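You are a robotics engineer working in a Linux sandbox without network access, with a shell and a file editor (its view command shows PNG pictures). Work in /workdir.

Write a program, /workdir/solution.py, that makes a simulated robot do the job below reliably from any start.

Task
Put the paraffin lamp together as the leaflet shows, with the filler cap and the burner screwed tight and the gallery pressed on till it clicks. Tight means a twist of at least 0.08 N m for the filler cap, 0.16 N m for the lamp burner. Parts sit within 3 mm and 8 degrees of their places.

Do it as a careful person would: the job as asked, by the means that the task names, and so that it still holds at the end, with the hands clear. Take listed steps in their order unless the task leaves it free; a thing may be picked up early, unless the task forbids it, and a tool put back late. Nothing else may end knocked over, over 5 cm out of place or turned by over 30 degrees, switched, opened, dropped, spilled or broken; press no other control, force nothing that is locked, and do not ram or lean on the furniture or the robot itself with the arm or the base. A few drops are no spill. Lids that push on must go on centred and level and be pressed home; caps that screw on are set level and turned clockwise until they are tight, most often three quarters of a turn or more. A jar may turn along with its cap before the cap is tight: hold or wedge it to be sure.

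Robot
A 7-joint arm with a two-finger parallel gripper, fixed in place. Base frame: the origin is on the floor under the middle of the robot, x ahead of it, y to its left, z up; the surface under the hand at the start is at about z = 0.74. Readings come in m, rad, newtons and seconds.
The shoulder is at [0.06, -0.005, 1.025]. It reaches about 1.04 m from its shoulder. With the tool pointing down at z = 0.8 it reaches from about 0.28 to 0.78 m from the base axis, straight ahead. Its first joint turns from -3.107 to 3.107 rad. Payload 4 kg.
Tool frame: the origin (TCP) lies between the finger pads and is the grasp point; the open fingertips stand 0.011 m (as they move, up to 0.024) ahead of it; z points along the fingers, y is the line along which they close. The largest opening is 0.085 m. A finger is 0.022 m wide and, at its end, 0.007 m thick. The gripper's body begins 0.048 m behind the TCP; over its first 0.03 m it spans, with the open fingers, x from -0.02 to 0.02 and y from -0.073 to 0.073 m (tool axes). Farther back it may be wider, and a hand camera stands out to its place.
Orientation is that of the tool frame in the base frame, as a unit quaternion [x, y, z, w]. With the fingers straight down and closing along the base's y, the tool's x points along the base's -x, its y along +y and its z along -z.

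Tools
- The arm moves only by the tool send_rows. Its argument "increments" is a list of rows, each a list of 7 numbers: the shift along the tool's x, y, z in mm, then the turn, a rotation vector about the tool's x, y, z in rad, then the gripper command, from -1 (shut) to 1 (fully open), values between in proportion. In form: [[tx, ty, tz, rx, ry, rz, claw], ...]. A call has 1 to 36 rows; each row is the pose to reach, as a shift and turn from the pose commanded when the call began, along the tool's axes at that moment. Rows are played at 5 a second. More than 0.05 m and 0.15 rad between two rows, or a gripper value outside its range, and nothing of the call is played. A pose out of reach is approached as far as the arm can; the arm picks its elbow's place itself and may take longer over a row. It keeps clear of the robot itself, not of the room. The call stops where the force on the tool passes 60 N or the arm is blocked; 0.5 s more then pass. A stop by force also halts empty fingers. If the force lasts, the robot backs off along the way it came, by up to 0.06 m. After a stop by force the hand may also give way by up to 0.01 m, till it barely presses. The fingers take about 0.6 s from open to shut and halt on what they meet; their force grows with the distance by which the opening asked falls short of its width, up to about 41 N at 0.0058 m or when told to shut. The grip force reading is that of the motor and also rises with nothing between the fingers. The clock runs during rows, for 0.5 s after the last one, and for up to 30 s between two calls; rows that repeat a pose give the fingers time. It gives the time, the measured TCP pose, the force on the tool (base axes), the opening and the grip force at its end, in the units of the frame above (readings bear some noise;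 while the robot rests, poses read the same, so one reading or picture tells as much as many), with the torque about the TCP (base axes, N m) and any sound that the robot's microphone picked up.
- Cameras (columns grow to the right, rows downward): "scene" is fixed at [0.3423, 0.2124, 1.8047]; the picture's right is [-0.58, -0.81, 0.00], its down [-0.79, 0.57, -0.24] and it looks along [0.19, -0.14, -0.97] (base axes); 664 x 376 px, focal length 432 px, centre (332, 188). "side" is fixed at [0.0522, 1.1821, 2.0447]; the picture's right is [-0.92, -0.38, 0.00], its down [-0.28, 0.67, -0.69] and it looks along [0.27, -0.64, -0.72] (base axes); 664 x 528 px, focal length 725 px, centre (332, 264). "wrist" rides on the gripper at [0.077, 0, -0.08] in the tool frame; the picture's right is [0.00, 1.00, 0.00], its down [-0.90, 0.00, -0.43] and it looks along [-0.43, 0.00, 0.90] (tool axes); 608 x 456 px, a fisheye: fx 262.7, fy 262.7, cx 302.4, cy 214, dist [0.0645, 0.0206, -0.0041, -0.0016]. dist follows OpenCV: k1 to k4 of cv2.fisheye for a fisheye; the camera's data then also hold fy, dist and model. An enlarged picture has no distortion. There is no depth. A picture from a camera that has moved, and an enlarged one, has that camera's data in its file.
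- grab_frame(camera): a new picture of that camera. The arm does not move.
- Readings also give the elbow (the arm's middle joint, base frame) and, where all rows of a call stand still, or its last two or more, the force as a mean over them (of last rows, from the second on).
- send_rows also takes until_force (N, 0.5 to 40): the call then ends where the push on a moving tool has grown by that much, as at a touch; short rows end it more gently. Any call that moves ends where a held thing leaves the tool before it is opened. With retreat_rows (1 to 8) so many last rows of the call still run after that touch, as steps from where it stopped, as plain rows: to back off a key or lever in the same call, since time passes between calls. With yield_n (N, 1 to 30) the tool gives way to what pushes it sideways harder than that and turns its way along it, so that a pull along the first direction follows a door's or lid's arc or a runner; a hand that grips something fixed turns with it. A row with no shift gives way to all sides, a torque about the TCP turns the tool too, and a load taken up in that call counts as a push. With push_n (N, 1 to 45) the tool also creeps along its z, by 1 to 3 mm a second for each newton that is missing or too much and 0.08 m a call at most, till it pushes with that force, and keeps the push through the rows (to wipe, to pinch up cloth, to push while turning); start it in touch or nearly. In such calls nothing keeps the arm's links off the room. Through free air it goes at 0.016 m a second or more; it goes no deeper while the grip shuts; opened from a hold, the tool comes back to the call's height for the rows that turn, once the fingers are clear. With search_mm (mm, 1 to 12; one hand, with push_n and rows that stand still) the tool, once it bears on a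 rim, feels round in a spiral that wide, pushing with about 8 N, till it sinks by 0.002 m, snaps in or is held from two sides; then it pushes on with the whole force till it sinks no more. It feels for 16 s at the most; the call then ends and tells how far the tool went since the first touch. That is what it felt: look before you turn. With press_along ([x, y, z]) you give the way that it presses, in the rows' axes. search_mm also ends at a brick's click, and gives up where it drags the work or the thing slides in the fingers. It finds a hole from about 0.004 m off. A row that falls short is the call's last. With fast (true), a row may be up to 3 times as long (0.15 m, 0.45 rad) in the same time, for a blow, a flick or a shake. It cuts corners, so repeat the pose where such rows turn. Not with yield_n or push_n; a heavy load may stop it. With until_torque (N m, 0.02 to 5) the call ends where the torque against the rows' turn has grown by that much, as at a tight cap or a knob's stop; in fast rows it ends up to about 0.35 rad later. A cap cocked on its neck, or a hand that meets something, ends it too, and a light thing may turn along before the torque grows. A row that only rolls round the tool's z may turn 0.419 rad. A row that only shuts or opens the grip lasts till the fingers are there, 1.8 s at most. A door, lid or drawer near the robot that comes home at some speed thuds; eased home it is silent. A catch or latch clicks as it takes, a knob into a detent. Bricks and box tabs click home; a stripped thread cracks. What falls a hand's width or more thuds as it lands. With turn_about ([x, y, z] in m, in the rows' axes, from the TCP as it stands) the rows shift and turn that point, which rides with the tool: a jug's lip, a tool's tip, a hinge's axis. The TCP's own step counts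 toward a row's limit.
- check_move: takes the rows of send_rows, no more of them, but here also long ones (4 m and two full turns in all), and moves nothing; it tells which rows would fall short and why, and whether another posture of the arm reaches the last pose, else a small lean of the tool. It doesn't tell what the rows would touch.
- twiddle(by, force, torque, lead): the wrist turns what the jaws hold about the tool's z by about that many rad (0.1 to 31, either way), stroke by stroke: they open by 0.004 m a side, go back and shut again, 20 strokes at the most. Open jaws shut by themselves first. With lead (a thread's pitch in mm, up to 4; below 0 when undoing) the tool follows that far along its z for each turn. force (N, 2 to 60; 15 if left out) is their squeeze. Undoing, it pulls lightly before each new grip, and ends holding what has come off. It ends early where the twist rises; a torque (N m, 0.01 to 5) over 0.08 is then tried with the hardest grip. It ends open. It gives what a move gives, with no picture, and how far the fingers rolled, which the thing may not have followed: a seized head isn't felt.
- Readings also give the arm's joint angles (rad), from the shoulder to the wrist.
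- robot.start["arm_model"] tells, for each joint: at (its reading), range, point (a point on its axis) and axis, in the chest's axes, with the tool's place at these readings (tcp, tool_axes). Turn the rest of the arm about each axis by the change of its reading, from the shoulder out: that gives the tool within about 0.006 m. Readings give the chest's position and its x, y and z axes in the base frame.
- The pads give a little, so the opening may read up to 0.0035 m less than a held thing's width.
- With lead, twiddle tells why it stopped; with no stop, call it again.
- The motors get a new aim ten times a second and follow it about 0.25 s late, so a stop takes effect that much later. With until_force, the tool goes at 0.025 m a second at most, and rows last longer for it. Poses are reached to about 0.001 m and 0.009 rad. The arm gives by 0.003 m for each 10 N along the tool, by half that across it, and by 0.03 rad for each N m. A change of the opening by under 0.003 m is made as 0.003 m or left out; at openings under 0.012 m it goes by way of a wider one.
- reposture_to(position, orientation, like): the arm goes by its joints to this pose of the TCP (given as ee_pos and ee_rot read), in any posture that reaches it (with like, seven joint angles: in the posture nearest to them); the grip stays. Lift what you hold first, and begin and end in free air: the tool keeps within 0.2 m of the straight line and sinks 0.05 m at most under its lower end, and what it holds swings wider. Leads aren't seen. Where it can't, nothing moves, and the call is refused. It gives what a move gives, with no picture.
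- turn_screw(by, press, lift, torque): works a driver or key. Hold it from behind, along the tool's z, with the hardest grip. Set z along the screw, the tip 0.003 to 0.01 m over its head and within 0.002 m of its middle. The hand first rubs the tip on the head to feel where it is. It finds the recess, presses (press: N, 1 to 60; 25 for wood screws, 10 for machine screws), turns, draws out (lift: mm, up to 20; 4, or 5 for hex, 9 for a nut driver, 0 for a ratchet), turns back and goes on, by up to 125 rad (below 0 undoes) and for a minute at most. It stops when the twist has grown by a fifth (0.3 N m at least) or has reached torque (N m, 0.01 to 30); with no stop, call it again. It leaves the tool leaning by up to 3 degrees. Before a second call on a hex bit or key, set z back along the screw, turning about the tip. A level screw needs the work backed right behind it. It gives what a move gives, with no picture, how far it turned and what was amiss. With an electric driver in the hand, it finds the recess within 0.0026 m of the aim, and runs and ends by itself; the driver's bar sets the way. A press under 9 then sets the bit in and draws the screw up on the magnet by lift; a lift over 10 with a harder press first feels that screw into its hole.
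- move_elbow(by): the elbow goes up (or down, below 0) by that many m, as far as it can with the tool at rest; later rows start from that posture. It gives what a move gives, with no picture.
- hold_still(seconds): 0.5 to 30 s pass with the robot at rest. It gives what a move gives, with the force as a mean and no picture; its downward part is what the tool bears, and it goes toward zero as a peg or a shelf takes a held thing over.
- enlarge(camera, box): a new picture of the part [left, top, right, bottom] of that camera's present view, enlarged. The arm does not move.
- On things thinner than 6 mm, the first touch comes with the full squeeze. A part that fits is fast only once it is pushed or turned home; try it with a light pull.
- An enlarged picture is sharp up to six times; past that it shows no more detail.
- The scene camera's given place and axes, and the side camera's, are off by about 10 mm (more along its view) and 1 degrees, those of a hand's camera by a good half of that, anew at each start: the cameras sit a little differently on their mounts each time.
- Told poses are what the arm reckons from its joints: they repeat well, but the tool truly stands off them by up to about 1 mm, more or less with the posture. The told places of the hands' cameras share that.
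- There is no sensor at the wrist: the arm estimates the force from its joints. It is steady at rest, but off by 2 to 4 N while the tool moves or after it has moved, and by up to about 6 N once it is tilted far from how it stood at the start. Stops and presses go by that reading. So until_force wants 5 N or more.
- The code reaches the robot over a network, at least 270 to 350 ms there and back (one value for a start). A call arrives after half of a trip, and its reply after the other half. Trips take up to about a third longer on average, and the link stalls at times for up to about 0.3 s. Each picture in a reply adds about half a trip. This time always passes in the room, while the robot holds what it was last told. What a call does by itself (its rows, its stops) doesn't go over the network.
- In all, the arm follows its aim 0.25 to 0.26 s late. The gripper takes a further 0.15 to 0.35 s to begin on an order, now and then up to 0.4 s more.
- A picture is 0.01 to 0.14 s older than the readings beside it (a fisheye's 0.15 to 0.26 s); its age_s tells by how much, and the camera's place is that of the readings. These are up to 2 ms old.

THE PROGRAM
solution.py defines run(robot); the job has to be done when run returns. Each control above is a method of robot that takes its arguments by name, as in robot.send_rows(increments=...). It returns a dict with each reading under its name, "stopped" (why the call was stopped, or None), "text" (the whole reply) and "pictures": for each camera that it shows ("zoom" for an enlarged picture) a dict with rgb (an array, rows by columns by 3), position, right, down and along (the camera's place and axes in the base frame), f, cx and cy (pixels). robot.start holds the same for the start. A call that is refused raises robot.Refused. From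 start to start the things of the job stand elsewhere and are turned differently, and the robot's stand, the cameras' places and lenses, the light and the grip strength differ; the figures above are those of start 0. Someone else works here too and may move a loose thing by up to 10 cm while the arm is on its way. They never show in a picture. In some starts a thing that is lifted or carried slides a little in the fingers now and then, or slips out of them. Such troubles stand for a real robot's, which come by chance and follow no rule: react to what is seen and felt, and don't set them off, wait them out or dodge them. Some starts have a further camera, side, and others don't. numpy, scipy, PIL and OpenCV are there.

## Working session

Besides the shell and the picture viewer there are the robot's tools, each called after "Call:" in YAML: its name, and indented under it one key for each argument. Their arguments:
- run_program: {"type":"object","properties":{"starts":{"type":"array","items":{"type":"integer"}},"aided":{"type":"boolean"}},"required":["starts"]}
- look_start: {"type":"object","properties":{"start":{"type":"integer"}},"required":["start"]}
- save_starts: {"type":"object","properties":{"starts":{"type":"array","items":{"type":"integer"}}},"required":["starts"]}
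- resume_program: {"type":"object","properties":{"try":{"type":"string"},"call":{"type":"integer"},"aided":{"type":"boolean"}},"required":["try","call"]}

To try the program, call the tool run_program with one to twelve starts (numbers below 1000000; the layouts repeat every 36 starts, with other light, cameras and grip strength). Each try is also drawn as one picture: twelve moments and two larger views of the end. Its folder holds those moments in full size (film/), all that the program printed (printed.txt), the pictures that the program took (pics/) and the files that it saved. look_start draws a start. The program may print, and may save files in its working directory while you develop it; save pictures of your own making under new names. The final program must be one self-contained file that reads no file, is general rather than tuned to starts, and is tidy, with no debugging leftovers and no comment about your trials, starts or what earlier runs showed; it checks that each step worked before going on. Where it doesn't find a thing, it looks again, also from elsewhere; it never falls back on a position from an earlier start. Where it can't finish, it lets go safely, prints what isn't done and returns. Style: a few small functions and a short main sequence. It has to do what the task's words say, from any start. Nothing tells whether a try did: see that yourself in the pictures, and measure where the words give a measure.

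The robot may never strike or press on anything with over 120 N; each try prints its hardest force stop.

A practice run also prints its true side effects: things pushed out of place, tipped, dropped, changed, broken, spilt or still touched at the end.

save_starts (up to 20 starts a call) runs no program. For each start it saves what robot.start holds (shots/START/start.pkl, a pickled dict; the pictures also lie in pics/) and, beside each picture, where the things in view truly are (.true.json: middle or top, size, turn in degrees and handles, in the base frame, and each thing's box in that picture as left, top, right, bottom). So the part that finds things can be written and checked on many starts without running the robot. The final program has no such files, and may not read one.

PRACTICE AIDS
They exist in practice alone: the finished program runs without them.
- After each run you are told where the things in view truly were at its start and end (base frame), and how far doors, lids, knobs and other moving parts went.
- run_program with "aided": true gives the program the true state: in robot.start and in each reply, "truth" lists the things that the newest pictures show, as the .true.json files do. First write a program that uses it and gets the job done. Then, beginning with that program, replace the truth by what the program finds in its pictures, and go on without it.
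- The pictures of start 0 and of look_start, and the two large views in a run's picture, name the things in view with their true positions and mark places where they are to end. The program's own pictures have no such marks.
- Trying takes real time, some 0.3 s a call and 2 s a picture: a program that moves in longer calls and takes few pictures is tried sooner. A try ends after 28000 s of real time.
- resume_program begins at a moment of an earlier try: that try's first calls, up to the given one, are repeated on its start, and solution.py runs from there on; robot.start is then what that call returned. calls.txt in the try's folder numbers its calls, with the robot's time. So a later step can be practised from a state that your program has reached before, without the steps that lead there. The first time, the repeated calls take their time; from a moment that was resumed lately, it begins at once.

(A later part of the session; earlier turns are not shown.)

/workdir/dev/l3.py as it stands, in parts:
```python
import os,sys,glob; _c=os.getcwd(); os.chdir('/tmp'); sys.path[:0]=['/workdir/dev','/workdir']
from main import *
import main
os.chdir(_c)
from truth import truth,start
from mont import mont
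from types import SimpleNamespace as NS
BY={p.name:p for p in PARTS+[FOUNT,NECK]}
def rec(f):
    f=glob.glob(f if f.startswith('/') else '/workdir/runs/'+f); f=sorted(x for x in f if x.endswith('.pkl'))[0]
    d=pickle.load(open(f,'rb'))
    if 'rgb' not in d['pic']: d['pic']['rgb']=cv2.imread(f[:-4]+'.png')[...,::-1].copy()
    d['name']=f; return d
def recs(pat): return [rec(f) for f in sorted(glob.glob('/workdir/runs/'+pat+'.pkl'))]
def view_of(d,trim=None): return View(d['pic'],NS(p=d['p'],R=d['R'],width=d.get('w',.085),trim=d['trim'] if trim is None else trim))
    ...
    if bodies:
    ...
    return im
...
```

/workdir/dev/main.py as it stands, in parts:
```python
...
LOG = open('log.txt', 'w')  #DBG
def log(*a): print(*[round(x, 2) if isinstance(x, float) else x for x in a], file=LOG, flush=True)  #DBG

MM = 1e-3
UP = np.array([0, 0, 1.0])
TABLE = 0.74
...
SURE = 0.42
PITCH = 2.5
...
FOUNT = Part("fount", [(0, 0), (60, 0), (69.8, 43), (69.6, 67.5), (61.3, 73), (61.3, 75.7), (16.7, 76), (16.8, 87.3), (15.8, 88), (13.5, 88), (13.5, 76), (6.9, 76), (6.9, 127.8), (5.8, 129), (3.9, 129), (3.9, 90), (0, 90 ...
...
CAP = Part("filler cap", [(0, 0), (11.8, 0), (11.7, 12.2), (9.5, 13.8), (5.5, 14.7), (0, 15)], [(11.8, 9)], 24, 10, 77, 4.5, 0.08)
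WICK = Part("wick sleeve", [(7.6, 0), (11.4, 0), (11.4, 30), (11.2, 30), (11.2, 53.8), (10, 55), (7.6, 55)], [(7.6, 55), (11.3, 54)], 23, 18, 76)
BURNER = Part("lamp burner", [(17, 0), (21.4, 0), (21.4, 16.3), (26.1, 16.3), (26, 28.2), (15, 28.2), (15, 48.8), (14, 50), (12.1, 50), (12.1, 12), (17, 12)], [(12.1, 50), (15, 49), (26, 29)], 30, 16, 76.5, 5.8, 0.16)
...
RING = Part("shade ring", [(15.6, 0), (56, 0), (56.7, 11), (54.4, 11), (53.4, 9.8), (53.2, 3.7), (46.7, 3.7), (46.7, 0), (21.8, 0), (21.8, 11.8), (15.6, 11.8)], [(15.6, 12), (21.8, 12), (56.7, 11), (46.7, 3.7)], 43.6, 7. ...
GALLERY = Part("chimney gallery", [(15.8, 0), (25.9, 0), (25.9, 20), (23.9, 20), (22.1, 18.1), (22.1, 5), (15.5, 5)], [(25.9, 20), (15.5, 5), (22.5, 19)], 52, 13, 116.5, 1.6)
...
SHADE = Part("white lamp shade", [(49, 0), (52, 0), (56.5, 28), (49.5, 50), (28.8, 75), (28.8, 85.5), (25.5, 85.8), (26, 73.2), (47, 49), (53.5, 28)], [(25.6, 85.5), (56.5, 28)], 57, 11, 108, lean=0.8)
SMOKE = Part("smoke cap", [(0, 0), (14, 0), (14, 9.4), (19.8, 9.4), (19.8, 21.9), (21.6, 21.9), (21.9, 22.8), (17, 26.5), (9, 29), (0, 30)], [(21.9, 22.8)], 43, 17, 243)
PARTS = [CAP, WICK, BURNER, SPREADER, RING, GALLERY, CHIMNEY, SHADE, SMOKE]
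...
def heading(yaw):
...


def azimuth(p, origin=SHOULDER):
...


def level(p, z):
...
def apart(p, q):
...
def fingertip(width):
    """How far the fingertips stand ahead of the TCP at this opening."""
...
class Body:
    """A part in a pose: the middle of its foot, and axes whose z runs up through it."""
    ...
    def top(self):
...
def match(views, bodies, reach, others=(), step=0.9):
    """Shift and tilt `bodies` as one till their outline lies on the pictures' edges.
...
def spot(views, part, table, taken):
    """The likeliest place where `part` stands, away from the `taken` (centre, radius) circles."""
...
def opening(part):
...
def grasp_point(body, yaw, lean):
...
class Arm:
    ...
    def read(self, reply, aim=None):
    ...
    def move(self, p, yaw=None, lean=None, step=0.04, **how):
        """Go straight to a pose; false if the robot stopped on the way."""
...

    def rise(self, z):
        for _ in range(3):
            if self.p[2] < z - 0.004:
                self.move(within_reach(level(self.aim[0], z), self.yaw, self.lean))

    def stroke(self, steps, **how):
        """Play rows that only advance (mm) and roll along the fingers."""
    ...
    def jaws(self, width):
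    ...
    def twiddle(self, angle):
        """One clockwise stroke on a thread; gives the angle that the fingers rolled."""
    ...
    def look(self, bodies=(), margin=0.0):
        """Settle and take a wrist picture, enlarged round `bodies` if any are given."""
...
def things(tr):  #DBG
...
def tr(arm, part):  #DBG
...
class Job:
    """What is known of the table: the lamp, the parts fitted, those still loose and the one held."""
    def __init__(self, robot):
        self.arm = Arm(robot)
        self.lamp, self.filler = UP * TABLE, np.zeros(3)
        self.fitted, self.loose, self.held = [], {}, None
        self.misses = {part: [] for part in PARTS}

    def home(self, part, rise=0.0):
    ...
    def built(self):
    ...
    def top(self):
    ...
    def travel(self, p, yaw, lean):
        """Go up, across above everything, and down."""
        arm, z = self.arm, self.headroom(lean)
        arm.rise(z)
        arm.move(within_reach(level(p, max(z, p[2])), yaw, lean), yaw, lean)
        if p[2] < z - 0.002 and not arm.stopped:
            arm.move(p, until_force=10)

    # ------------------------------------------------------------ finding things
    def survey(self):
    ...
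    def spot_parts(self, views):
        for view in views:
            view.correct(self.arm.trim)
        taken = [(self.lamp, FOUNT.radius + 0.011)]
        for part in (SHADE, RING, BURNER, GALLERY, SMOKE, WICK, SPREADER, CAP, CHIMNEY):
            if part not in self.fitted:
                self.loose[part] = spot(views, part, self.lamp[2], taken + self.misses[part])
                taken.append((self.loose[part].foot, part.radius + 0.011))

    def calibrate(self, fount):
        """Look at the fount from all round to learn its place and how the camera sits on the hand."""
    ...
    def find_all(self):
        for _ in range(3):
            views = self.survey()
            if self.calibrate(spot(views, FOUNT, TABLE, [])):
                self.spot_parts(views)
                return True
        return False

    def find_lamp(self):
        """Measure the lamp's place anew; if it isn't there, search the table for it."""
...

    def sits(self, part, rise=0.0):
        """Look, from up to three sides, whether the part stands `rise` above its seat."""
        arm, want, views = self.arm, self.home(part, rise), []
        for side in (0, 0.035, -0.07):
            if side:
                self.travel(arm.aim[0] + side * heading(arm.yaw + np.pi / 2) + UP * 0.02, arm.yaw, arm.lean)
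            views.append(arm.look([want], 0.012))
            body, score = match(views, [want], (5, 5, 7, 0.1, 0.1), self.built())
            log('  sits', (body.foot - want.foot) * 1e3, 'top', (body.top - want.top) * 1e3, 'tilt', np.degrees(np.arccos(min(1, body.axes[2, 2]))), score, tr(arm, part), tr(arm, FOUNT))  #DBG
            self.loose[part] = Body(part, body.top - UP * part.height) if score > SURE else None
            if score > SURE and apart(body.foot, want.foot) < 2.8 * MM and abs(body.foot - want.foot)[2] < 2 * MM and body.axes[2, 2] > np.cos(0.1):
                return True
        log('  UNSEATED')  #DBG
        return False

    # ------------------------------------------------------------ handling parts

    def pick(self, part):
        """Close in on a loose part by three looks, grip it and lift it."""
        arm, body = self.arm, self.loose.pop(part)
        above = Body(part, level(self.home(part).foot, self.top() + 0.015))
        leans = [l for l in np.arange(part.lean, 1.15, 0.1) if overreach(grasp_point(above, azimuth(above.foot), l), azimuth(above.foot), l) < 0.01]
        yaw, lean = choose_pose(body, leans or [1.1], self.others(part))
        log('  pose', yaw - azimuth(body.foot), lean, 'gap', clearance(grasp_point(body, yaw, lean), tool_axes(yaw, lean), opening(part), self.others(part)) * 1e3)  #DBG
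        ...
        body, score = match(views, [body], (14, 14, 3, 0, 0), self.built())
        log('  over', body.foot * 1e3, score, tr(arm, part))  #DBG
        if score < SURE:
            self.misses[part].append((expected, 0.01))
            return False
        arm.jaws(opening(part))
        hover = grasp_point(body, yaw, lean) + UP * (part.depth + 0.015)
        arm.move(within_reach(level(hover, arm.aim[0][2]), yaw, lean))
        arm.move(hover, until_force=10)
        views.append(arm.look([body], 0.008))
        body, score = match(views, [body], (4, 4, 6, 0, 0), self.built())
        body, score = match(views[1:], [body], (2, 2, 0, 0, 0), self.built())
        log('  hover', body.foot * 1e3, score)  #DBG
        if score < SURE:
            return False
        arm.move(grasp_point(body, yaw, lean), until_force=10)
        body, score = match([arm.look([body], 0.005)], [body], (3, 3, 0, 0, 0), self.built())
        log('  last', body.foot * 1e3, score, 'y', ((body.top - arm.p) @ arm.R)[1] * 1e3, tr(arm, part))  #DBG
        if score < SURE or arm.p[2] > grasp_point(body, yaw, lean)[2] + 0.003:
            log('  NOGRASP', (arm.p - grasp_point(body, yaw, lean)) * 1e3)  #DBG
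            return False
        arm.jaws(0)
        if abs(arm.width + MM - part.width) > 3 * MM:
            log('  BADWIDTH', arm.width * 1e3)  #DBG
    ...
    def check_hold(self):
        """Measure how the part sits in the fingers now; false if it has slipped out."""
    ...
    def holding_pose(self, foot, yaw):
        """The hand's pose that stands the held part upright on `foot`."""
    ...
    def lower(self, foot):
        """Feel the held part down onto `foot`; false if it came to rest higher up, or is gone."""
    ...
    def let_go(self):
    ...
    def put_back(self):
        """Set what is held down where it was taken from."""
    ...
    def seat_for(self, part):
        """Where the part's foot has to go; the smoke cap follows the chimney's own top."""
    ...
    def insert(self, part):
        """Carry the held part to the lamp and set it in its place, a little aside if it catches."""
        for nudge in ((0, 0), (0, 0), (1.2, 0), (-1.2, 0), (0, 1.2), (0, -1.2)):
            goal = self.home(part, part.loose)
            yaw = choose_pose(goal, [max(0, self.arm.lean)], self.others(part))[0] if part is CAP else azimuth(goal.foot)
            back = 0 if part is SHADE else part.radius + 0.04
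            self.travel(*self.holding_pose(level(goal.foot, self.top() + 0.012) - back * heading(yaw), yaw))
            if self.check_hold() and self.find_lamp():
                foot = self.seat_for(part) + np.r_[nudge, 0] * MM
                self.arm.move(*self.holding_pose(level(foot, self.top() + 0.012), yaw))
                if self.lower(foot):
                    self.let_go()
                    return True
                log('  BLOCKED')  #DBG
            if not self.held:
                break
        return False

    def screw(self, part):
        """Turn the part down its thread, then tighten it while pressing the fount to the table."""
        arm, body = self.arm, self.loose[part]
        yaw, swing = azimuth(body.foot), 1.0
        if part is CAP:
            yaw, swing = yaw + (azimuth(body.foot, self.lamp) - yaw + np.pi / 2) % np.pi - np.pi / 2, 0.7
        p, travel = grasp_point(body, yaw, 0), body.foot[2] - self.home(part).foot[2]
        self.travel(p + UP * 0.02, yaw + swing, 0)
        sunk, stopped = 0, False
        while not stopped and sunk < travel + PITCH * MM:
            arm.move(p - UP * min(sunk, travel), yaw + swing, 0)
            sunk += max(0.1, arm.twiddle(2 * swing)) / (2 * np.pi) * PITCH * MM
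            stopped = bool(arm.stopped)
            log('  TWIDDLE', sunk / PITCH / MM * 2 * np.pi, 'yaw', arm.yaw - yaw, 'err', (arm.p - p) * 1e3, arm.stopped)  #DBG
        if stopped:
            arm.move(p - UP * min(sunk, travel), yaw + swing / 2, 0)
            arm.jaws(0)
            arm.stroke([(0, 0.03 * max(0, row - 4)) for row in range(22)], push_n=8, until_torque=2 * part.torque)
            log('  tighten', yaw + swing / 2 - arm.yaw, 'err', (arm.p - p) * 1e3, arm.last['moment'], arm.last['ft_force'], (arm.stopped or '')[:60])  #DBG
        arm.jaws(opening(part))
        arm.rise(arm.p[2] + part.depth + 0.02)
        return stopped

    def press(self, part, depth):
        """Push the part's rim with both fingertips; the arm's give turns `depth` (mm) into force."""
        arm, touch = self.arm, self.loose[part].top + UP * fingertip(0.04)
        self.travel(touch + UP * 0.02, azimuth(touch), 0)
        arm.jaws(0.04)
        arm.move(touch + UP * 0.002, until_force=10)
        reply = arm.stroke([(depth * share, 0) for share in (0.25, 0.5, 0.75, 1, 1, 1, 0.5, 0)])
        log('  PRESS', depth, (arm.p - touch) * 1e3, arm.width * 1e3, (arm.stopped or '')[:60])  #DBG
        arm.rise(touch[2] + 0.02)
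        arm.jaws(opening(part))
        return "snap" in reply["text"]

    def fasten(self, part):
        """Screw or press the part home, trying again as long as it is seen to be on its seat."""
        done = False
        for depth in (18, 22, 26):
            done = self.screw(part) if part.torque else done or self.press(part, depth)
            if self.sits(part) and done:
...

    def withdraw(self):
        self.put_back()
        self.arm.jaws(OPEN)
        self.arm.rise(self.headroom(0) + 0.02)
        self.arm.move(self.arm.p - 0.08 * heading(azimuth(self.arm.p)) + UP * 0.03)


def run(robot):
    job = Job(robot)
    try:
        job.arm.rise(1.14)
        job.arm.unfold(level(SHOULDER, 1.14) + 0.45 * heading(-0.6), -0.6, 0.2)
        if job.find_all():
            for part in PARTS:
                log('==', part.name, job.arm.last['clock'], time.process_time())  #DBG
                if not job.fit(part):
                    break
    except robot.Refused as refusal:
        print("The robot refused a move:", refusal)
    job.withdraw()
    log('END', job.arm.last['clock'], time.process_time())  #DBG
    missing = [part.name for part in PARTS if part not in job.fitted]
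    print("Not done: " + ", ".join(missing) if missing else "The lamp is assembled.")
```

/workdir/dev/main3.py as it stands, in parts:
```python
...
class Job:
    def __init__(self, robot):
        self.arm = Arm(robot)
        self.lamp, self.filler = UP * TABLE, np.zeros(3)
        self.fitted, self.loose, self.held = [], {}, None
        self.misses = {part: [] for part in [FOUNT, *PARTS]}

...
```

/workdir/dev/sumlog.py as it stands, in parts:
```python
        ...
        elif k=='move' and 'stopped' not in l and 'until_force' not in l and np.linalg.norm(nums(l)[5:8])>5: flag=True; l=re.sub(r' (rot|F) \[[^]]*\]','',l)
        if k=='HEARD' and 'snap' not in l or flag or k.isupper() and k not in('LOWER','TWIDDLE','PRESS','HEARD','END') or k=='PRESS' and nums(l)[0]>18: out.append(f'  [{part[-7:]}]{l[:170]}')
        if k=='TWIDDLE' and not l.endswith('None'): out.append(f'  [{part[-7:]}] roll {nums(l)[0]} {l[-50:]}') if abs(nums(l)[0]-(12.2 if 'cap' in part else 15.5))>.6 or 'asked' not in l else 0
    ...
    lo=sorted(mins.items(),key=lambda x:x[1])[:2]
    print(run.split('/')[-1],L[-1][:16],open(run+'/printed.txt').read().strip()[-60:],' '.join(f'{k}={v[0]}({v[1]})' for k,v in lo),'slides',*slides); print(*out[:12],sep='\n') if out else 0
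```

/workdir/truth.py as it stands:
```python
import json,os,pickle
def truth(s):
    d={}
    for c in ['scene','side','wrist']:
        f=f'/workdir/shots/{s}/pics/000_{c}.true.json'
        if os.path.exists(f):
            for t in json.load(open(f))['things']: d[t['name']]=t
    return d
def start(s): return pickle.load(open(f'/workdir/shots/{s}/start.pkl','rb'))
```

```bash
cd /workdir && python3 - <<'EOF'
s=open('dev/main.py').read()
def rep(a,b,n=1):
    global s
    assert s.count(a)==n,(a,s.count(a)); s=s.replace(a,b)
rep("(SHADE, RING, BURNER, GALLERY, SMOKE, WICK,","(SHADE, RING, BURNER, SMOKE, GALLERY, WICK,")
rep("self.misses = {part: [] for part in PARTS}","self.misses = {part: [] for part in [FOUNT, *PARTS]}")
rep('''            views = self.survey()
            if self.calibrate(spot(views, FOUNT, TABLE, [])):
                self.spot_parts(views)
                return True
''','''            views = self.survey()
            fount = spot(views, FOUNT, TABLE, self.misses[FOUNT])
            if self.calibrate(fount):
                self.spot_parts(views)
                return True
            self.misses[FOUNT].append((fount.foot, 0.01))
''')
rep('''    def rise(self, z):
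''','''    def approach(self, p):
        """Move till something is touched; a stop is tried once more, as the force reading is noisy."""
        return self.move(p, until_force=10) or self.move(p, until_force=10)

    def rise(self, z):
''')
rep("            arm.move(p, until_force=10)\n","            arm.approach(p)\n")
rep("arm.move(hover, until_force=10)","arm.approach(hover)")
rep("arm.move(grasp_point(body, yaw, lean), until_force=10)","arm.approach(grasp_point(body, yaw, lean))")
rep("arm.move(touch + UP * 0.002, until_force=10)","arm.approach(touch + UP * 0.002)")
rep('''        body, score = match(views, [body], (4, 4, 6, 0, 0), self.built())
        body, score = match(views[1:], [body], (2, 2, 0, 0, 0), self.built())
''','''        foot = match(views, [body], (4, 4, 6, 0, 0), self.built())[0].foot
        body, score = match(views[1:], [Body(part, level(foot, max(foot[2], self.lamp[2])))], (3, 3, 0, 0, 0), self.built())
''')
a=s.index('    def sits('); b=s.index('    # ------------------------------------------------------------ handling parts')
s=s[:a]+'''    def sits(self, want, slack):
        """Look, from up to three sides, whether a part stands upright where it is wanted."""
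        arm, part, views = self.arm, want.part, []
        for side in (0, 0.035, -0.07):
            if side:
                self.travel(arm.aim[0] + side * heading(arm.yaw + np.pi / 2) + UP * 0.02, arm.yaw, arm.lean)
            views.append(arm.look([want], 0.012))
            body, score = match(views, [want], (5, 5, 7, 0.1, 0.1), self.built())
            log('  sits', (body.foot - want.foot) * 1e3, 'top', (body.top - want.top) * 1e3, 'tilt', np.degrees(np.arccos(min(1, body.axes[2, 2]))), score, tr(arm, part), tr(arm, FOUNT))  #DBG
            self.loose[part] = Body(part, body.top - UP * part.height) if score > SURE else None
            off = body.foot - want.foot
            if score > SURE and np.hypot(*off[:2]) < slack and abs(off[2]) < 2 * MM and body.axes[2, 2] > np.cos(0.07):
                return True
        log('  UNSEATED')  #DBG
        return False

'''+s[b:]
rep('''                foot = self.seat_for(part) + np.r_[nudge, 0] * MM
                self.arm.move(*self.holding_pose(level(foot, self.top() + 0.012), yaw))
                if self.lower(foot):
                    self.let_go()
                    return True
''','''                seat = self.seat_for(part)
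                foot = seat + np.r_[nudge, 0] * MM
                self.arm.move(*self.holding_pose(level(foot, self.top() + 0.012), yaw))
                if self.lower(foot):
                    self.let_go()
                    return self.sits(Body(part, seat), 3 * MM)
''')
a=s.index('    def screw('); b=s.index('    def withdraw(')
s=s[:a]+'''    def screw(self, part):
        """Turn the part down its thread and tighten it; false if the thread never took."""
        arm, body = self.arm, self.loose[part]
        yaw, swing = azimuth(body.foot), 1.0
        if part is CAP:
            yaw, swing = yaw + (azimuth(body.foot, self.lamp) - yaw + np.pi / 2) % np.pi - np.pi / 2, 0.7
        p = grasp_point(Body(part, level(body.foot, self.home(part, part.loose).foot[2])), yaw, 0)
        self.travel(p + UP * 0.02, yaw + swing, 0)
        sunk, stops = 0, 0
        while stops < 3 and sunk < part.loose + 1.5 * PITCH * MM:
            arm.move(p - UP * min(sunk, part.loose), yaw + swing, 0)
            sunk += max(0.1, arm.twiddle(2 * swing)) / (2 * np.pi) * PITCH * MM
            log('  TWIDDLE', sunk / PITCH / MM * 2 * np.pi, 'yaw', arm.yaw - yaw, 'err', (arm.p - p) * 1e3, arm.stopped)  #DBG
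            if arm.stopped:
                stops += 3 if sunk > part.loose else 1
        if stops:
            arm.move(p - UP * min(sunk, part.loose), yaw + swing / 2, 0)
            arm.jaws(0)
            # Pressing down keeps the fount from turning along.
            arm.stroke([(0, 0.03 * max(0, row - 4)) for row in range(22)], push_n=8, until_torque=2 * part.torque)
            log('  tighten', yaw + swing / 2 - arm.yaw, 'err', (arm.p - p) * 1e3, arm.last['moment'], arm.last['ft_force'], (arm.stopped or '')[:60])  #DBG
        arm.jaws(opening(part))
        arm.rise(arm.p[2] + part.depth + 0.02)
        return stops > 0

    def press(self, part):
        """Push the part's rim with both fingertips till it clicks; the arm's give sets the force."""
        arm = self.arm
        for depth in (21, 24, 27):
            touch = self.loose[part].top + UP * fingertip(0.04)
            self.travel(touch + UP * 0.02, azimuth(touch), 0)
            arm.jaws(0.04)
            arm.approach(touch + UP * 0.002)
            reply = arm.stroke([(depth * share, 0) for share in (0.25, 0.5, 0.75, 1, 1, 1, 0.5, 0)])
            log('  PRESS', depth, (arm.p - touch) * 1e3, arm.width * 1e3, (arm.stopped or '')[:60])  #DBG
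            arm.rise(touch[2] + 0.02)
            arm.jaws(opening(part))
            if "snap" in reply["text"]:
                return True
            if not self.sits(self.home(part, part.loose), 4 * MM):
                break
        return False

    def fit(self, part):
        """Put one part in its place, finding and picking it anew if it was lost on the way."""
        for _ in range(6):
            if not self.loose.get(part):
                self.arm.jaws(opening(part))
                self.spot_parts(self.survey())
            if self.pick(part) and self.insert(part):
                if not part.loose:
                    return True
                if self.screw(part) if part.torque else self.press(part):
                    return self.sits(self.home(part), 6 * MM)
            self.put_back()
        return False

    def assemble(self):
        for part in PARTS:
            log('==', part.name, self.arm.last['clock'], time.process_time())  #DBG
            if not self.fit(part):
                return
            self.fitted.append(part)
            del self.loose[part]

'''+s[b:]
rep('''            for part in PARTS:
                log('==', part.name, job.arm.last['clock'], time.process_time())  #DBG
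                if not job.fit(part):
                    break
''','''            job.assemble()
''')
open('dev/main.py','w').write(s)
EOF
sed -i "s/k=='PRESS' and nums(l)\[0\]>18/k=='PRESS' and nums(l)[0]>21/" dev/sumlog.py
cat > dev/t5.py <<'EOF'
import sys; sys.path.insert(0,'/workdir/dev')
from l3 import *
from multiprocessing import Pool
import io
cv2.setNumThreads(1)
def one(run):
    main.LOG=io.StringIO()
    ds=recs(run.split('/')[-1]+'/0[01]*survey*')[:10]; d=recs(run.split('/')[-1]+'/*pick_filler*')[0]
    views=[view_of(x,d['trim']) for x in ds]; T={}
    for x in ds: T.update(things(x['truth']))
    lamp=level(np.array(T['fount']['centre']),.74); taken=[(lamp,.081)]; out=[]
    for P in (SHADE,RING,BURNER): taken.append((np.array(T[P.name]['centre']),P.radius+.011))
    for P in (SMOKE,GALLERY):
        b=spot(views,P,.74,taken); taken.append((b.foot,P.radius+.011))
        s=sorted([float(x) for x in main.LOG.getvalue().splitlines()[-1].split('[')[2].strip(' ]\n').split()])[::-1]
        out.append(f"{apart(b.foot,np.array(T[P.name]['centre']))*1e3:.0f}mm {s[0]-s[1]:.2f}")
    return run[-7:],out
with Pool(2) as p: print(*p.map(one,sorted(glob.glob('/workdir/runs/02[56]*'))),sep='\n')
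EOF
OMP_NUM_THREADS=1 python3 dev/t5.py
```

```text
('_start1', ['2mm 0.17', '3mm 0.41'])
('start34', ['3mm 0.16', '3mm 0.36'])
('_start8', ['2mm 0.24', '1mm 0.63'])
('start81', ['2mm 0.20', '1mm 0.50'])
('start82', ['2mm 0.34', '1mm 0.53'])
('start84', ['1mm 0.13', '1mm 0.40'])
('start85', ['1mm 0.16', '2mm 0.48'])
('start86', ['1mm 0.30', '0mm 0.62'])
('start88', ['2mm 0.27', '2mm 0.50'])
('start90', ['1mm 0.28', '1mm 0.55'])
('start92', ['3mm 0.24', '2mm 0.54'])
('start93', ['2mm 0.17', '2mm 0.45'])
```

```bash
cd /workdir && python3 -c "
from truth import start
for s in (2,3,4): print(start(s)['ee_pos'])
" && cat > dev/faults.py <<'EOF'


_run = run
def run(robot):
    import json
    MODES = MODES_HERE
    mode = min(MODES, key=lambda m: np.linalg.norm(np.array(m[0]) - robot.start['ee_pos']))[1]
    print('mode', mode)
    seen = set()
    def once(part):
        if part in seen: return False
        seen.add(part); return True
    if mode == 'sits':
        sits = Job.sits
        Job.sits = lambda self, want, slack: sits(self, want, slack) and not once(want.part)
    if mode == 'lamp':
        insert = Job.insert
        def f(self, part):
            if part in (CAP, BURNER, GALLERY, SHADE, SMOKE) and once(part):
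                self.lamp = self.lamp + 0.07 * heading(len(seen) * 1.3); log('  FAULT lamp')
            return insert(self, part)
        Job.insert = f
    if mode == 'back':
        insert = Job.insert
        def f(self, part):
            if once(part):
                self.travel(*self.holding_pose(level(self.lamp, self.top() + 0.012), azimuth(self.lamp))); self.check_hold(); return False
            return insert(self, part)
        Job.insert = f
    _run(robot)
EOF
python3 - <<'EOF'
import sys; sys.path.insert(0,'/workdir')
from truth import start
m=[(list(start(s)['ee_pos']),k) for s,k in ((2,'sits'),(3,'lamp'),(4,'back'))]
open('/workdir/solution.py','w').write(open('/workdir/dev/main.py').read()+open('/workdir/dev/faults.py').read().replace('MODES_HERE',repr(m)))
EOF
```

```text
[0.3139, -0.3885, 1.0392]
[0.3409, 0.3024, 1.1029]
[0.4776, 0.2606, 1.0466]
```

Call:
run_program:
  starts: [2,3,4]
  aided: true

```text
start 2: the program ran to its end; ended at 1359 s after 710 calls; force stops 0; side effects: none; picture: runs/027_start2/film.png
truly, at the start (base frame, m): green lamp fount middle [0.56, -0.11, 0.804], turned -90.0 degrees; wick sleeve middle [0.52, 0.08, 0.771], turned -90.0 degrees; flame spreader middle [0.6, 0.075, 0.765], turned -90.0 degrees; shade ring middle [0.552, -0.318, 0.749], turned -97.0 degrees; glass chimney middle [0.493, -0.447, 0.809], turned -137.0 degrees; white lamp shade middle [0.656, -0.425, 0.787], turned -97.0 degrees; smoke cap middle [0.68, 0.08, 0.759], turned -90.0 degrees; filler cap middle [0.433, 0.271, 0.747], turned 113.0 degrees; lamp burner middle [0.6, 0.195, 0.769], turned -90.0 degrees; chimney gallery middle [0.68, 0.195, 0.754], turned 0.0 degrees; red lamp tray middle [0.604, -0.373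, 0.745], turned -97.0 degrees
truly, at the end (base frame, m): green lamp fount middle [0.565, -0.118, 0.804], turned -88.0 degrees; wick sleeve middle [0.565, -0.118, 0.843], turned -128.0 degrees; flame spreader middle [0.565, -0.118, 0.869], turned -114.0 degrees; shade ring middle [0.564, -0.118, 0.851], turned -77.0 degrees; glass chimney middle [0.565, -0.118, 0.927], turned -105.0 degrees; white lamp shade middle [0.565, -0.117, 0.891], turned -74.0 degrees; smoke cap middle [0.564, -0.118, 0.998], turned -111.0 degrees; filler cap middle [0.532, -0.153, 0.825], turned 83.0 degrees; lamp burner middle [0.563, -0.122, 0.842], turned 67.0 degrees; chimney gallery middle [0.565, -0.118, 0.867], turned -31.0 degrees; blue lamp tray middle [0.6, 0.135, 0.752], turned -90.0 degrees
mode sits
The lamp is assembled.

start 3: the program ran to its end; ended at 1073 s after 571 calls; force stops 0; side effects: none; picture: runs/027_start3/film.png
truly, at the start (base frame, m): green lamp fount middle [0.63, 0.129, 0.804], turned -89.0 degrees; wick sleeve middle [0.73, -0.08, 0.771], turned 90.0 degrees; flame spreader middle [0.65, -0.075, 0.765], turned 90.0 degrees; shade ring middle [0.708, 0.307, 0.749], turned 90.0 degrees; glass chimney middle [0.704, 0.437, 0.809], turned -45.0 degrees; white lamp shade middle [0.592, 0.401, 0.787], turned 90.0 degrees; smoke cap middle [0.57, -0.08, 0.759], turned 90.0 degrees; filler cap middle [0.767, -0.297, 0.747], turned -20.0 degrees; lamp burner middle [0.65, -0.196, 0.769], turned 90.0 degrees; chimney gallery middle [0.57, -0.195, 0.754], turned 180.0 degrees; lamp leaflet middle [0.392, 0.099, 0.873], turned 95.0 degrees
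truly, at the end (base frame, m): green lamp fount middle [0.63, 0.129, 0.804], turned -91.0 degrees; wick sleeve middle [0.63, 0.128, 0.843], turned 110.0 degrees; flame spreader middle [0.63, 0.129, 0.869], turned 110.0 degrees; shade ring middle [0.63, 0.129, 0.85], turned 77.0 degrees; glass chimney middle [0.63, 0.129, 0.927], turned -66.0 degrees; white lamp shade middle [0.63, 0.129, 0.891], turned 65.0 degrees; smoke cap middle [0.629, 0.129, 0.998], turned 113.0 degrees; filler cap middle [0.595, 0.095, 0.824], turned 11.0 degrees; lamp burner middle [0.627, 0.133, 0.842], turned -58.0 degrees; chimney gallery middle [0.63, 0.129, 0.867], turned -147.0 degrees; lamp leaflet middle [0.392, 0.099, 0.873], turned 95.0 degrees; blue lamp tray middle [0.65, -0.135, 0.752], turned 90.0 degrees; red lamp tray middle [0.65, 0.355, 0.745], turned 90.0 degrees
mode lamp
The lamp is assembled.

start 4: the program ran to its end; ended at 1516 s after 768 calls; force stops 0; side effects: none; picture: runs/027_start4/film.png
truly, at the start (base frame, m): green lamp fount middle [0.684, -0.067, 0.804], turned -108.0 degrees; wick sleeve middle [0.57, 0.13, 0.771], turned -90.0 degrees; flame spreader middle [0.65, 0.125, 0.765], turned -90.0 degrees; shade ring middle [0.603, -0.274, 0.749], turned -102.0 degrees; glass chimney middle [0.542, -0.45, 0.805], turned -2.0 degrees; white lamp shade middle [0.697, -0.391, 0.787], turned -102.0 degrees; smoke cap middle [0.73, 0.13, 0.759], turned -90.0 degrees; filler cap middle [0.472, 0.291, 0.747], turned 115.0 degrees; lamp burner middle [0.65, 0.245, 0.769], turned -90.0 degrees; chimney gallery middle [0.73, 0.245, 0.754], turned 0.0 degrees; blue lamp tray middle [0.65, 0.185, 0.752], turned -90.0 degrees
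truly, at the end (base frame, m): green lamp fount middle [0.685, -0.068, 0.804], turned -109.0 degrees; wick sleeve middle [0.685, -0.068, 0.843], turned -119.0 degrees; flame spreader middle [0.685, -0.068, 0.869], turned -108.0 degrees; shade ring middle [0.686, -0.068, 0.85], turned -80.0 degrees; glass chimney middle [0.685, -0.068, 0.927], turned 35.0 degrees; white lamp shade middle [0.686, -0.068, 0.891], turned -82.0 degrees; smoke cap middle [0.685, -0.067, 0.998], turned -107.0 degrees; filler cap middle [0.641, -0.089, 0.824], turned 69.0 degrees; lamp burner middle [0.683, -0.073, 0.842], turned 68.0 degrees; chimney gallery middle [0.685, -0.068, 0.867], turned -25.0 degrees; lamp leaflet middle [0.921, 0.042, 0.873], turned -86.0 degrees; blue lamp tray middle [0.65, 0.185, 0.752], turned -90.0 degrees
mode back
The lamp is assembled.
```

```bash
cd /workdir && sed -i 's/out\[:12\]/out[:int(__import__("os").environ.get("N",12))]/' dev/sumlog.py; N=26 python3 dev/sumlog.py '027*' | grep -v -E "FAULT|PUTBACK" | cut -c1-200; grep -E "^  (lamp|sits)|^==" runs/027_start2/log.txt | grep -o -E "== .*|true \[0.56[^]]*0.804\]" | uniq | head -20 | tr '\n' ' '
```

```text
027_start2 END 1359.2 76.37 mode sits
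The lamp is assembled. hover=0.01(galle) hold=0.45(burne) slides cap:6 cap:5 burne:2 sprea:8 sprea:3 sprea:3
  [ler cap] hold top [-3.37 -0.39 20.21] d [-3.56 -0.47 4.72] tilt [-1.12 -6.2 0.24] 0.7 w 23.1 | true [0.475, -0.149, 0.887] foot 0.876 yaw 81.0 tilt 12
  [ler cap] lamp [-8.8 -6.04 0. ] 0.99 | true [0.552, -0.116, 0.804] foot 0.74 yaw -91.0 tilt 0
  [ sleeve] pose 0.0 0.0 gap 1.59
  [ burner] pose 0.0 0.0 gap 0.71
  [ burner] hold top [-1.46 -0.21 9.64] d [-1.48 -0.39 1.72] tilt [-10.03 -1.43 0.93] 0.45 w 28.9 | true [0.494, -0.097, 0.907] foot 0.874 yaw -118.0 tilt 14
  [ burner] lamp [11. -2.74 0. ] 0.46 | true [0.565, -0.118, 0.804] foot 0.74 yaw -87.0 tilt 0
  [preader] hold top [-2.72 0.43 22.03] d [-3.32 -0.11 7.51] tilt [-1.98 0.14 0.03] 0.77 w 19.2 | true [0.516, -0.107, 0.899] foot 0.88 yaw -114.0 tilt 1
  [preader] BLOCKED
  [de ring] pose 0.0 0.0 gap 3.78
  [gallery] hover [676.29 192.35 744.16] 0.01
027_start3 END 1072.8 62.3 mode lamp
The lamp is assembled. lamp=0.01(cap) hold=0.65(sprea) slides
  [ler cap] lamp [6.72 4.57 0. ] 0.02 | true [0.63, 0.129, 0.804] foot 0.74 yaw -89.0 tilt 0
  [ler cap] RELOCATED [630.32 130.14 739.78]
  [ burner] lamp [-7.8 -4.5 0. ] 0.1 | true [0.63, 0.128, 0.804] foot 0.74 yaw -91.0 tilt 0
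  [ burner] RELOCATED [630.14 129.51 739.78]
  [gallery] lamp [ 1.88 -3.2 0. ] 0.06 | true [0.63, 0.129, 0.804] foot 0.74 yaw -91.0 tilt 0
  [gallery] RELOCATED [629.11 129.31 739.78]
  [p shade] lamp [-4.12 -5.02 0. ] 0.07 | true [0.63, 0.129, 0.804] foot 0.74 yaw -91.0 tilt 0
  [p shade] RELOCATED [630.07 130.33 739.78]
  [oke cap] lamp [10.27 -1.03 0. ] 0.01 | true [0.63, 0.129, 0.804] foot 0.74 yaw -91.0 tilt 0
  [oke cap] RELOCATED [630.24 129.38 739.78]
027_start4 END 1516.1 93.07 mode back
The lamp is assembled. hover=0.16(ring) last=0.53(cap) slides cap:4 sleev:2 sprea:2 sprea:4
  [de ring] hover [ 602.99 -272.03 745.58] 0.16
  [de ring] move [ 623.9 -298.26 928.76] [-0.29 0. ] w 0.0 stopped in row 1: the held thing left the tool; the commanded 
  [de ring] LOST 0.0 | true [0.623, -0.297, 0.749] foot 0.744 yaw -102.0 tilt 0
  [p shade] BLOCKED
  [p shade] BLOCKED
  [p shade] BLOCKED
== filler cap 90.6 26.4 true [0.56, -0.11, 0.804] == wick sleeve 345.0 31.01 == lamp burner 441.3 34.06 true [0.565, -0.118, 0.804] == flame spreader 659.4 38.08 true [0.565, -0.118, 0.804] == shade ring 759.6 42.02 true [0.565, -0.118, 0.804] == chimney gallery 858.2 46.5 true [0.565, -0.118, 0.804] == glass chimney 1045.6 61.62 true [0.565, -0.118, 0.804] == white lamp shade 1134.9 66.94 true [0.565, -0.118, 0.804] == smoke cap 1256.4 71.72 true [0.565, -0.118, 0.804] 
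```

```bash
cd /workdir && awk '/== white lamp shade/{f=1} /== smoke/{f=0} f' runs/027_start4/log.txt | grep -E "hold|LOWER|BLOCK|lamp |stopped|PUT|last|sits" | sed -E 's/ +/ /g; s/ (rot|q) \[[^]]*\]//g' | cut -c1-215; grep -B6 BLOCKED runs/026_start81/log.txt | sed -E 's/ +/ /g; s/ (rot|q) \[[^]]*\]//g' | cut -c1-215; grep -h -A1 "sits" runs/027_start4/log.txt | grep "0.927\]" | cut -c1-200
```

```text
== white lamp shade 1200.1 82.03
 last [ 697.61 -390.51 743.56] 1.0 y 0.17 | true [0.697, -0.391, 0.787] foot 0.744 yaw -102.0 tilt 0
 hold top [-1.64 -0.2 13.99] d [-0.26 -0.31 -0.01] tilt [-0.21 0.36 -0.21] 0.98 w 55.9 | true [0.685, -0.067, 1.046] foot 1.002 yaw -81.0 tilt 1
 LOWER [ 0.51 -0.75 0.62] False
 hold top [-1.67 -0.11 14. ] d [-0.03 0.09 0.01] tilt [0.01 0.22 0.01] 1.0 w 55.9 | true [0.697, -0.391, 0.787] foot 0.744 yaw -106.0 tilt 0
 PUTBACK
 last [ 697.19 -391.05 743.76] 1.0 y 0.04 | true [0.697, -0.391, 0.787] foot 0.744 yaw -106.0 tilt 0
 hold top [-1.62 -0.17 13.11] d [ 0.15 -0.2 -0.2 ] tilt [-0.1 0.11 -0.1 ] 0.98 w 55.9 | true [0.686, -0.068, 1.047] foot 1.003 yaw -81.0 tilt 0
 lamp [ 0.07 -0.65 0. ] 0.82 | true [0.684, -0.068, 0.804] foot 0.74 yaw -109.0 tilt 0
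 move [677.5 -66.83 941.27] [-0.11 0.8 ] err [-1.1 -0.07 7.53] F [-1.3, -0.3, 0.2] w 55.9 stopped in row 9: the force on the tool changed by as much as was asked; the commanded pose now lies on the row's line, as fa
 LOWER [-1.03 0.1 4.53] True
 hold top [-1.88 -0.21 13.37] d [-0.26 -0.04 0.26] tilt [ 2.15 -0.51 2.33] 0.92 w 55.9 | true [0.686, -0.068, 0.896] foot 0.851 yaw -81.0 tilt 2
 BLOCKED
 hold top [-1.76 -0.17 13.04] d [ 0.12 0.04 -0.33] tilt [-3.24 0.29 -3.42] 0.88 w 55.9 | true [0.69, -0.068, 1.048] foot 0.999 yaw -81.0 tilt 5
 lamp [1.23 0.27 0. ] 0.77 | true [0.685, -0.068, 0.804] foot 0.74 yaw -109.0 tilt 0
 move [679.2 -66.28 941.54] [-0.11 0.77] err [-0.5 -0.32 7.96] F [-2.2, -0.3, 1.9] w 55.5 stopped in row 9: the force on the tool changed by as much as was asked; the commanded pose now lies on the row's line, as fa
 LOWER [-0.2 -0.71 4.99] True
 hold top [-1.54 -0.18 12.75] d [ 0.23 -0.02 -0.29] tilt [ 0.01 -0.23 0.01] 0.86 w 55.5 | true [0.687, -0.068, 0.896] foot 0.852 yaw -82.0 tilt 1
 BLOCKED
 hold top [-1.86 -0.16 13.03] d [-0.33 0.02 0.28] tilt [-0.45 0.3 -0.44] 0.99 w 55.5 | true [0.688, -0.068, 1.046] foot 1.003 yaw -82.0 tilt 0
 lamp [0.22 0.24 0. ] 0.77 | true [0.685, -0.068, 0.804] foot 0.74 yaw -109.0 tilt 0
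 move [680.8 -66.17 941.69] [-0.11 0.76] err [-0.5 -0.43 8.81] F [-1.4, -1.5, -0.3] w 55.5 stopped in row 9: the force on the tool changed by as much as was asked; the commanded pose now lies on the row's line, as f
 LOWER [-0.36 -0.45 5.82] True
 hold top [-1.35 -0.2 12.5 ] d [ 0.51 -0.04 -0.54] tilt [-0.15 -0.23 -0.14] 0.93 w 55.5 | true [0.688, -0.068, 0.897] foot 0.853 yaw -82.0 tilt 1
 BLOCKED
 hold top [-1.92 -0.2 12.98] d [-0.57 0. 0.48] tilt [-0.45 0.13 -0.42] 0.99 w 55.5 | true [0.689, -0.068, 1.046] foot 1.002 yaw -82.0 tilt 1
 lamp [ 0.07 -0.18 0. ] 0.79 | true [0.685, -0.068, 0.804] foot 0.74 yaw -109.0 tilt 0
 LOWER [ 1.1 0.35 -0.27] False
 hold top [-1.6 -0.18 12.71] d [ 0.32 0.02 -0.27] tilt [ 0.51 -0.27 0.48] 0.99 w 55.5 | true [0.686, -0.068, 0.891] foot 0.848 yaw -82.0 tilt 0
 sits [ 0.41 0.09 -0.83] top [-0.2 0.26 -0.83] tilt 0.42 0.99 | true [0.686, -0.068, 0.891] foot 0.848 yaw -82.0 tilt 0 | true [0.685, -0.068, 0.804] foot 0.74 yaw -109.0 tilt 0
 hold top [-3.12 -0.19 8.62] d [-3.3 -0.17 2.07] tilt [-1.39 0.26 0.01] 0.92 w 20.7 | true [0.558, -0.054, 0.908] foot 0.88 yaw -119.0 tilt 1
 lamp [-0.31 -0.73 0. ] 0.92 | true [0.61, -0.061, 0.804] foot 0.74 yaw -90.0 tilt 0
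 move [612.59 -60.71 944.02] [-0.11 -0.02] err [-0.39 0.81 -0.32] F [0.0, 0.7, -0.5] w 20.7 
 move [612.59 -60.71 882.02] [-0.11 -0.02] err [ 0.11 0.31 45.38] F [-1.4, -0.1, -0.4] w 20.7 stopped in row 10: the force on the tool changed by as much as was asked; the commanded pose now lies on the row's line, 
 LOWER [ 0.24 0.09 48.37] True
 hold top [-2. -0.13 7.31] d [ 1.12 0.06 -1.31] tilt [ 1.19 -0.09 -0.01] 0.93 w 20.7 | true [0.611, -0.061, 0.894] foot 0.866 yaw -119.0 tilt 1
 BLOCKED
  sits [ 0.7   0.34 -0.11] top [ 0.12  0.29 -0.11] tilt 0.26 0.9 | true [0.685, -0.068, 0.927] foot 0.862 yaw 35.0 tilt 0 | true [0.684, -0.068, 0.804] foot 0.74 yaw -109.0 tilt 0
```

```bash
cd /workdir && cp dev/main.py solution.py && cp dev/main.py dev/main4.py && cat > dev/ends.py <<'EOF'
import sys,glob,os
for run in sorted(sum([glob.glob('/workdir/runs/'+a) for a in sys.argv[1:]],[]))[:1]: print([f for f in os.listdir(run) if not f[0].isdigit()])
EOF
python3 dev/ends.py '027*'; cat runs/027_start4/printed.txt
```

```text
['log.txt', 'film', 'calls.txt', 'solution.py', 'printed.txt', 'pics', 'film.png']
mode back
The lamp is assembled.
```

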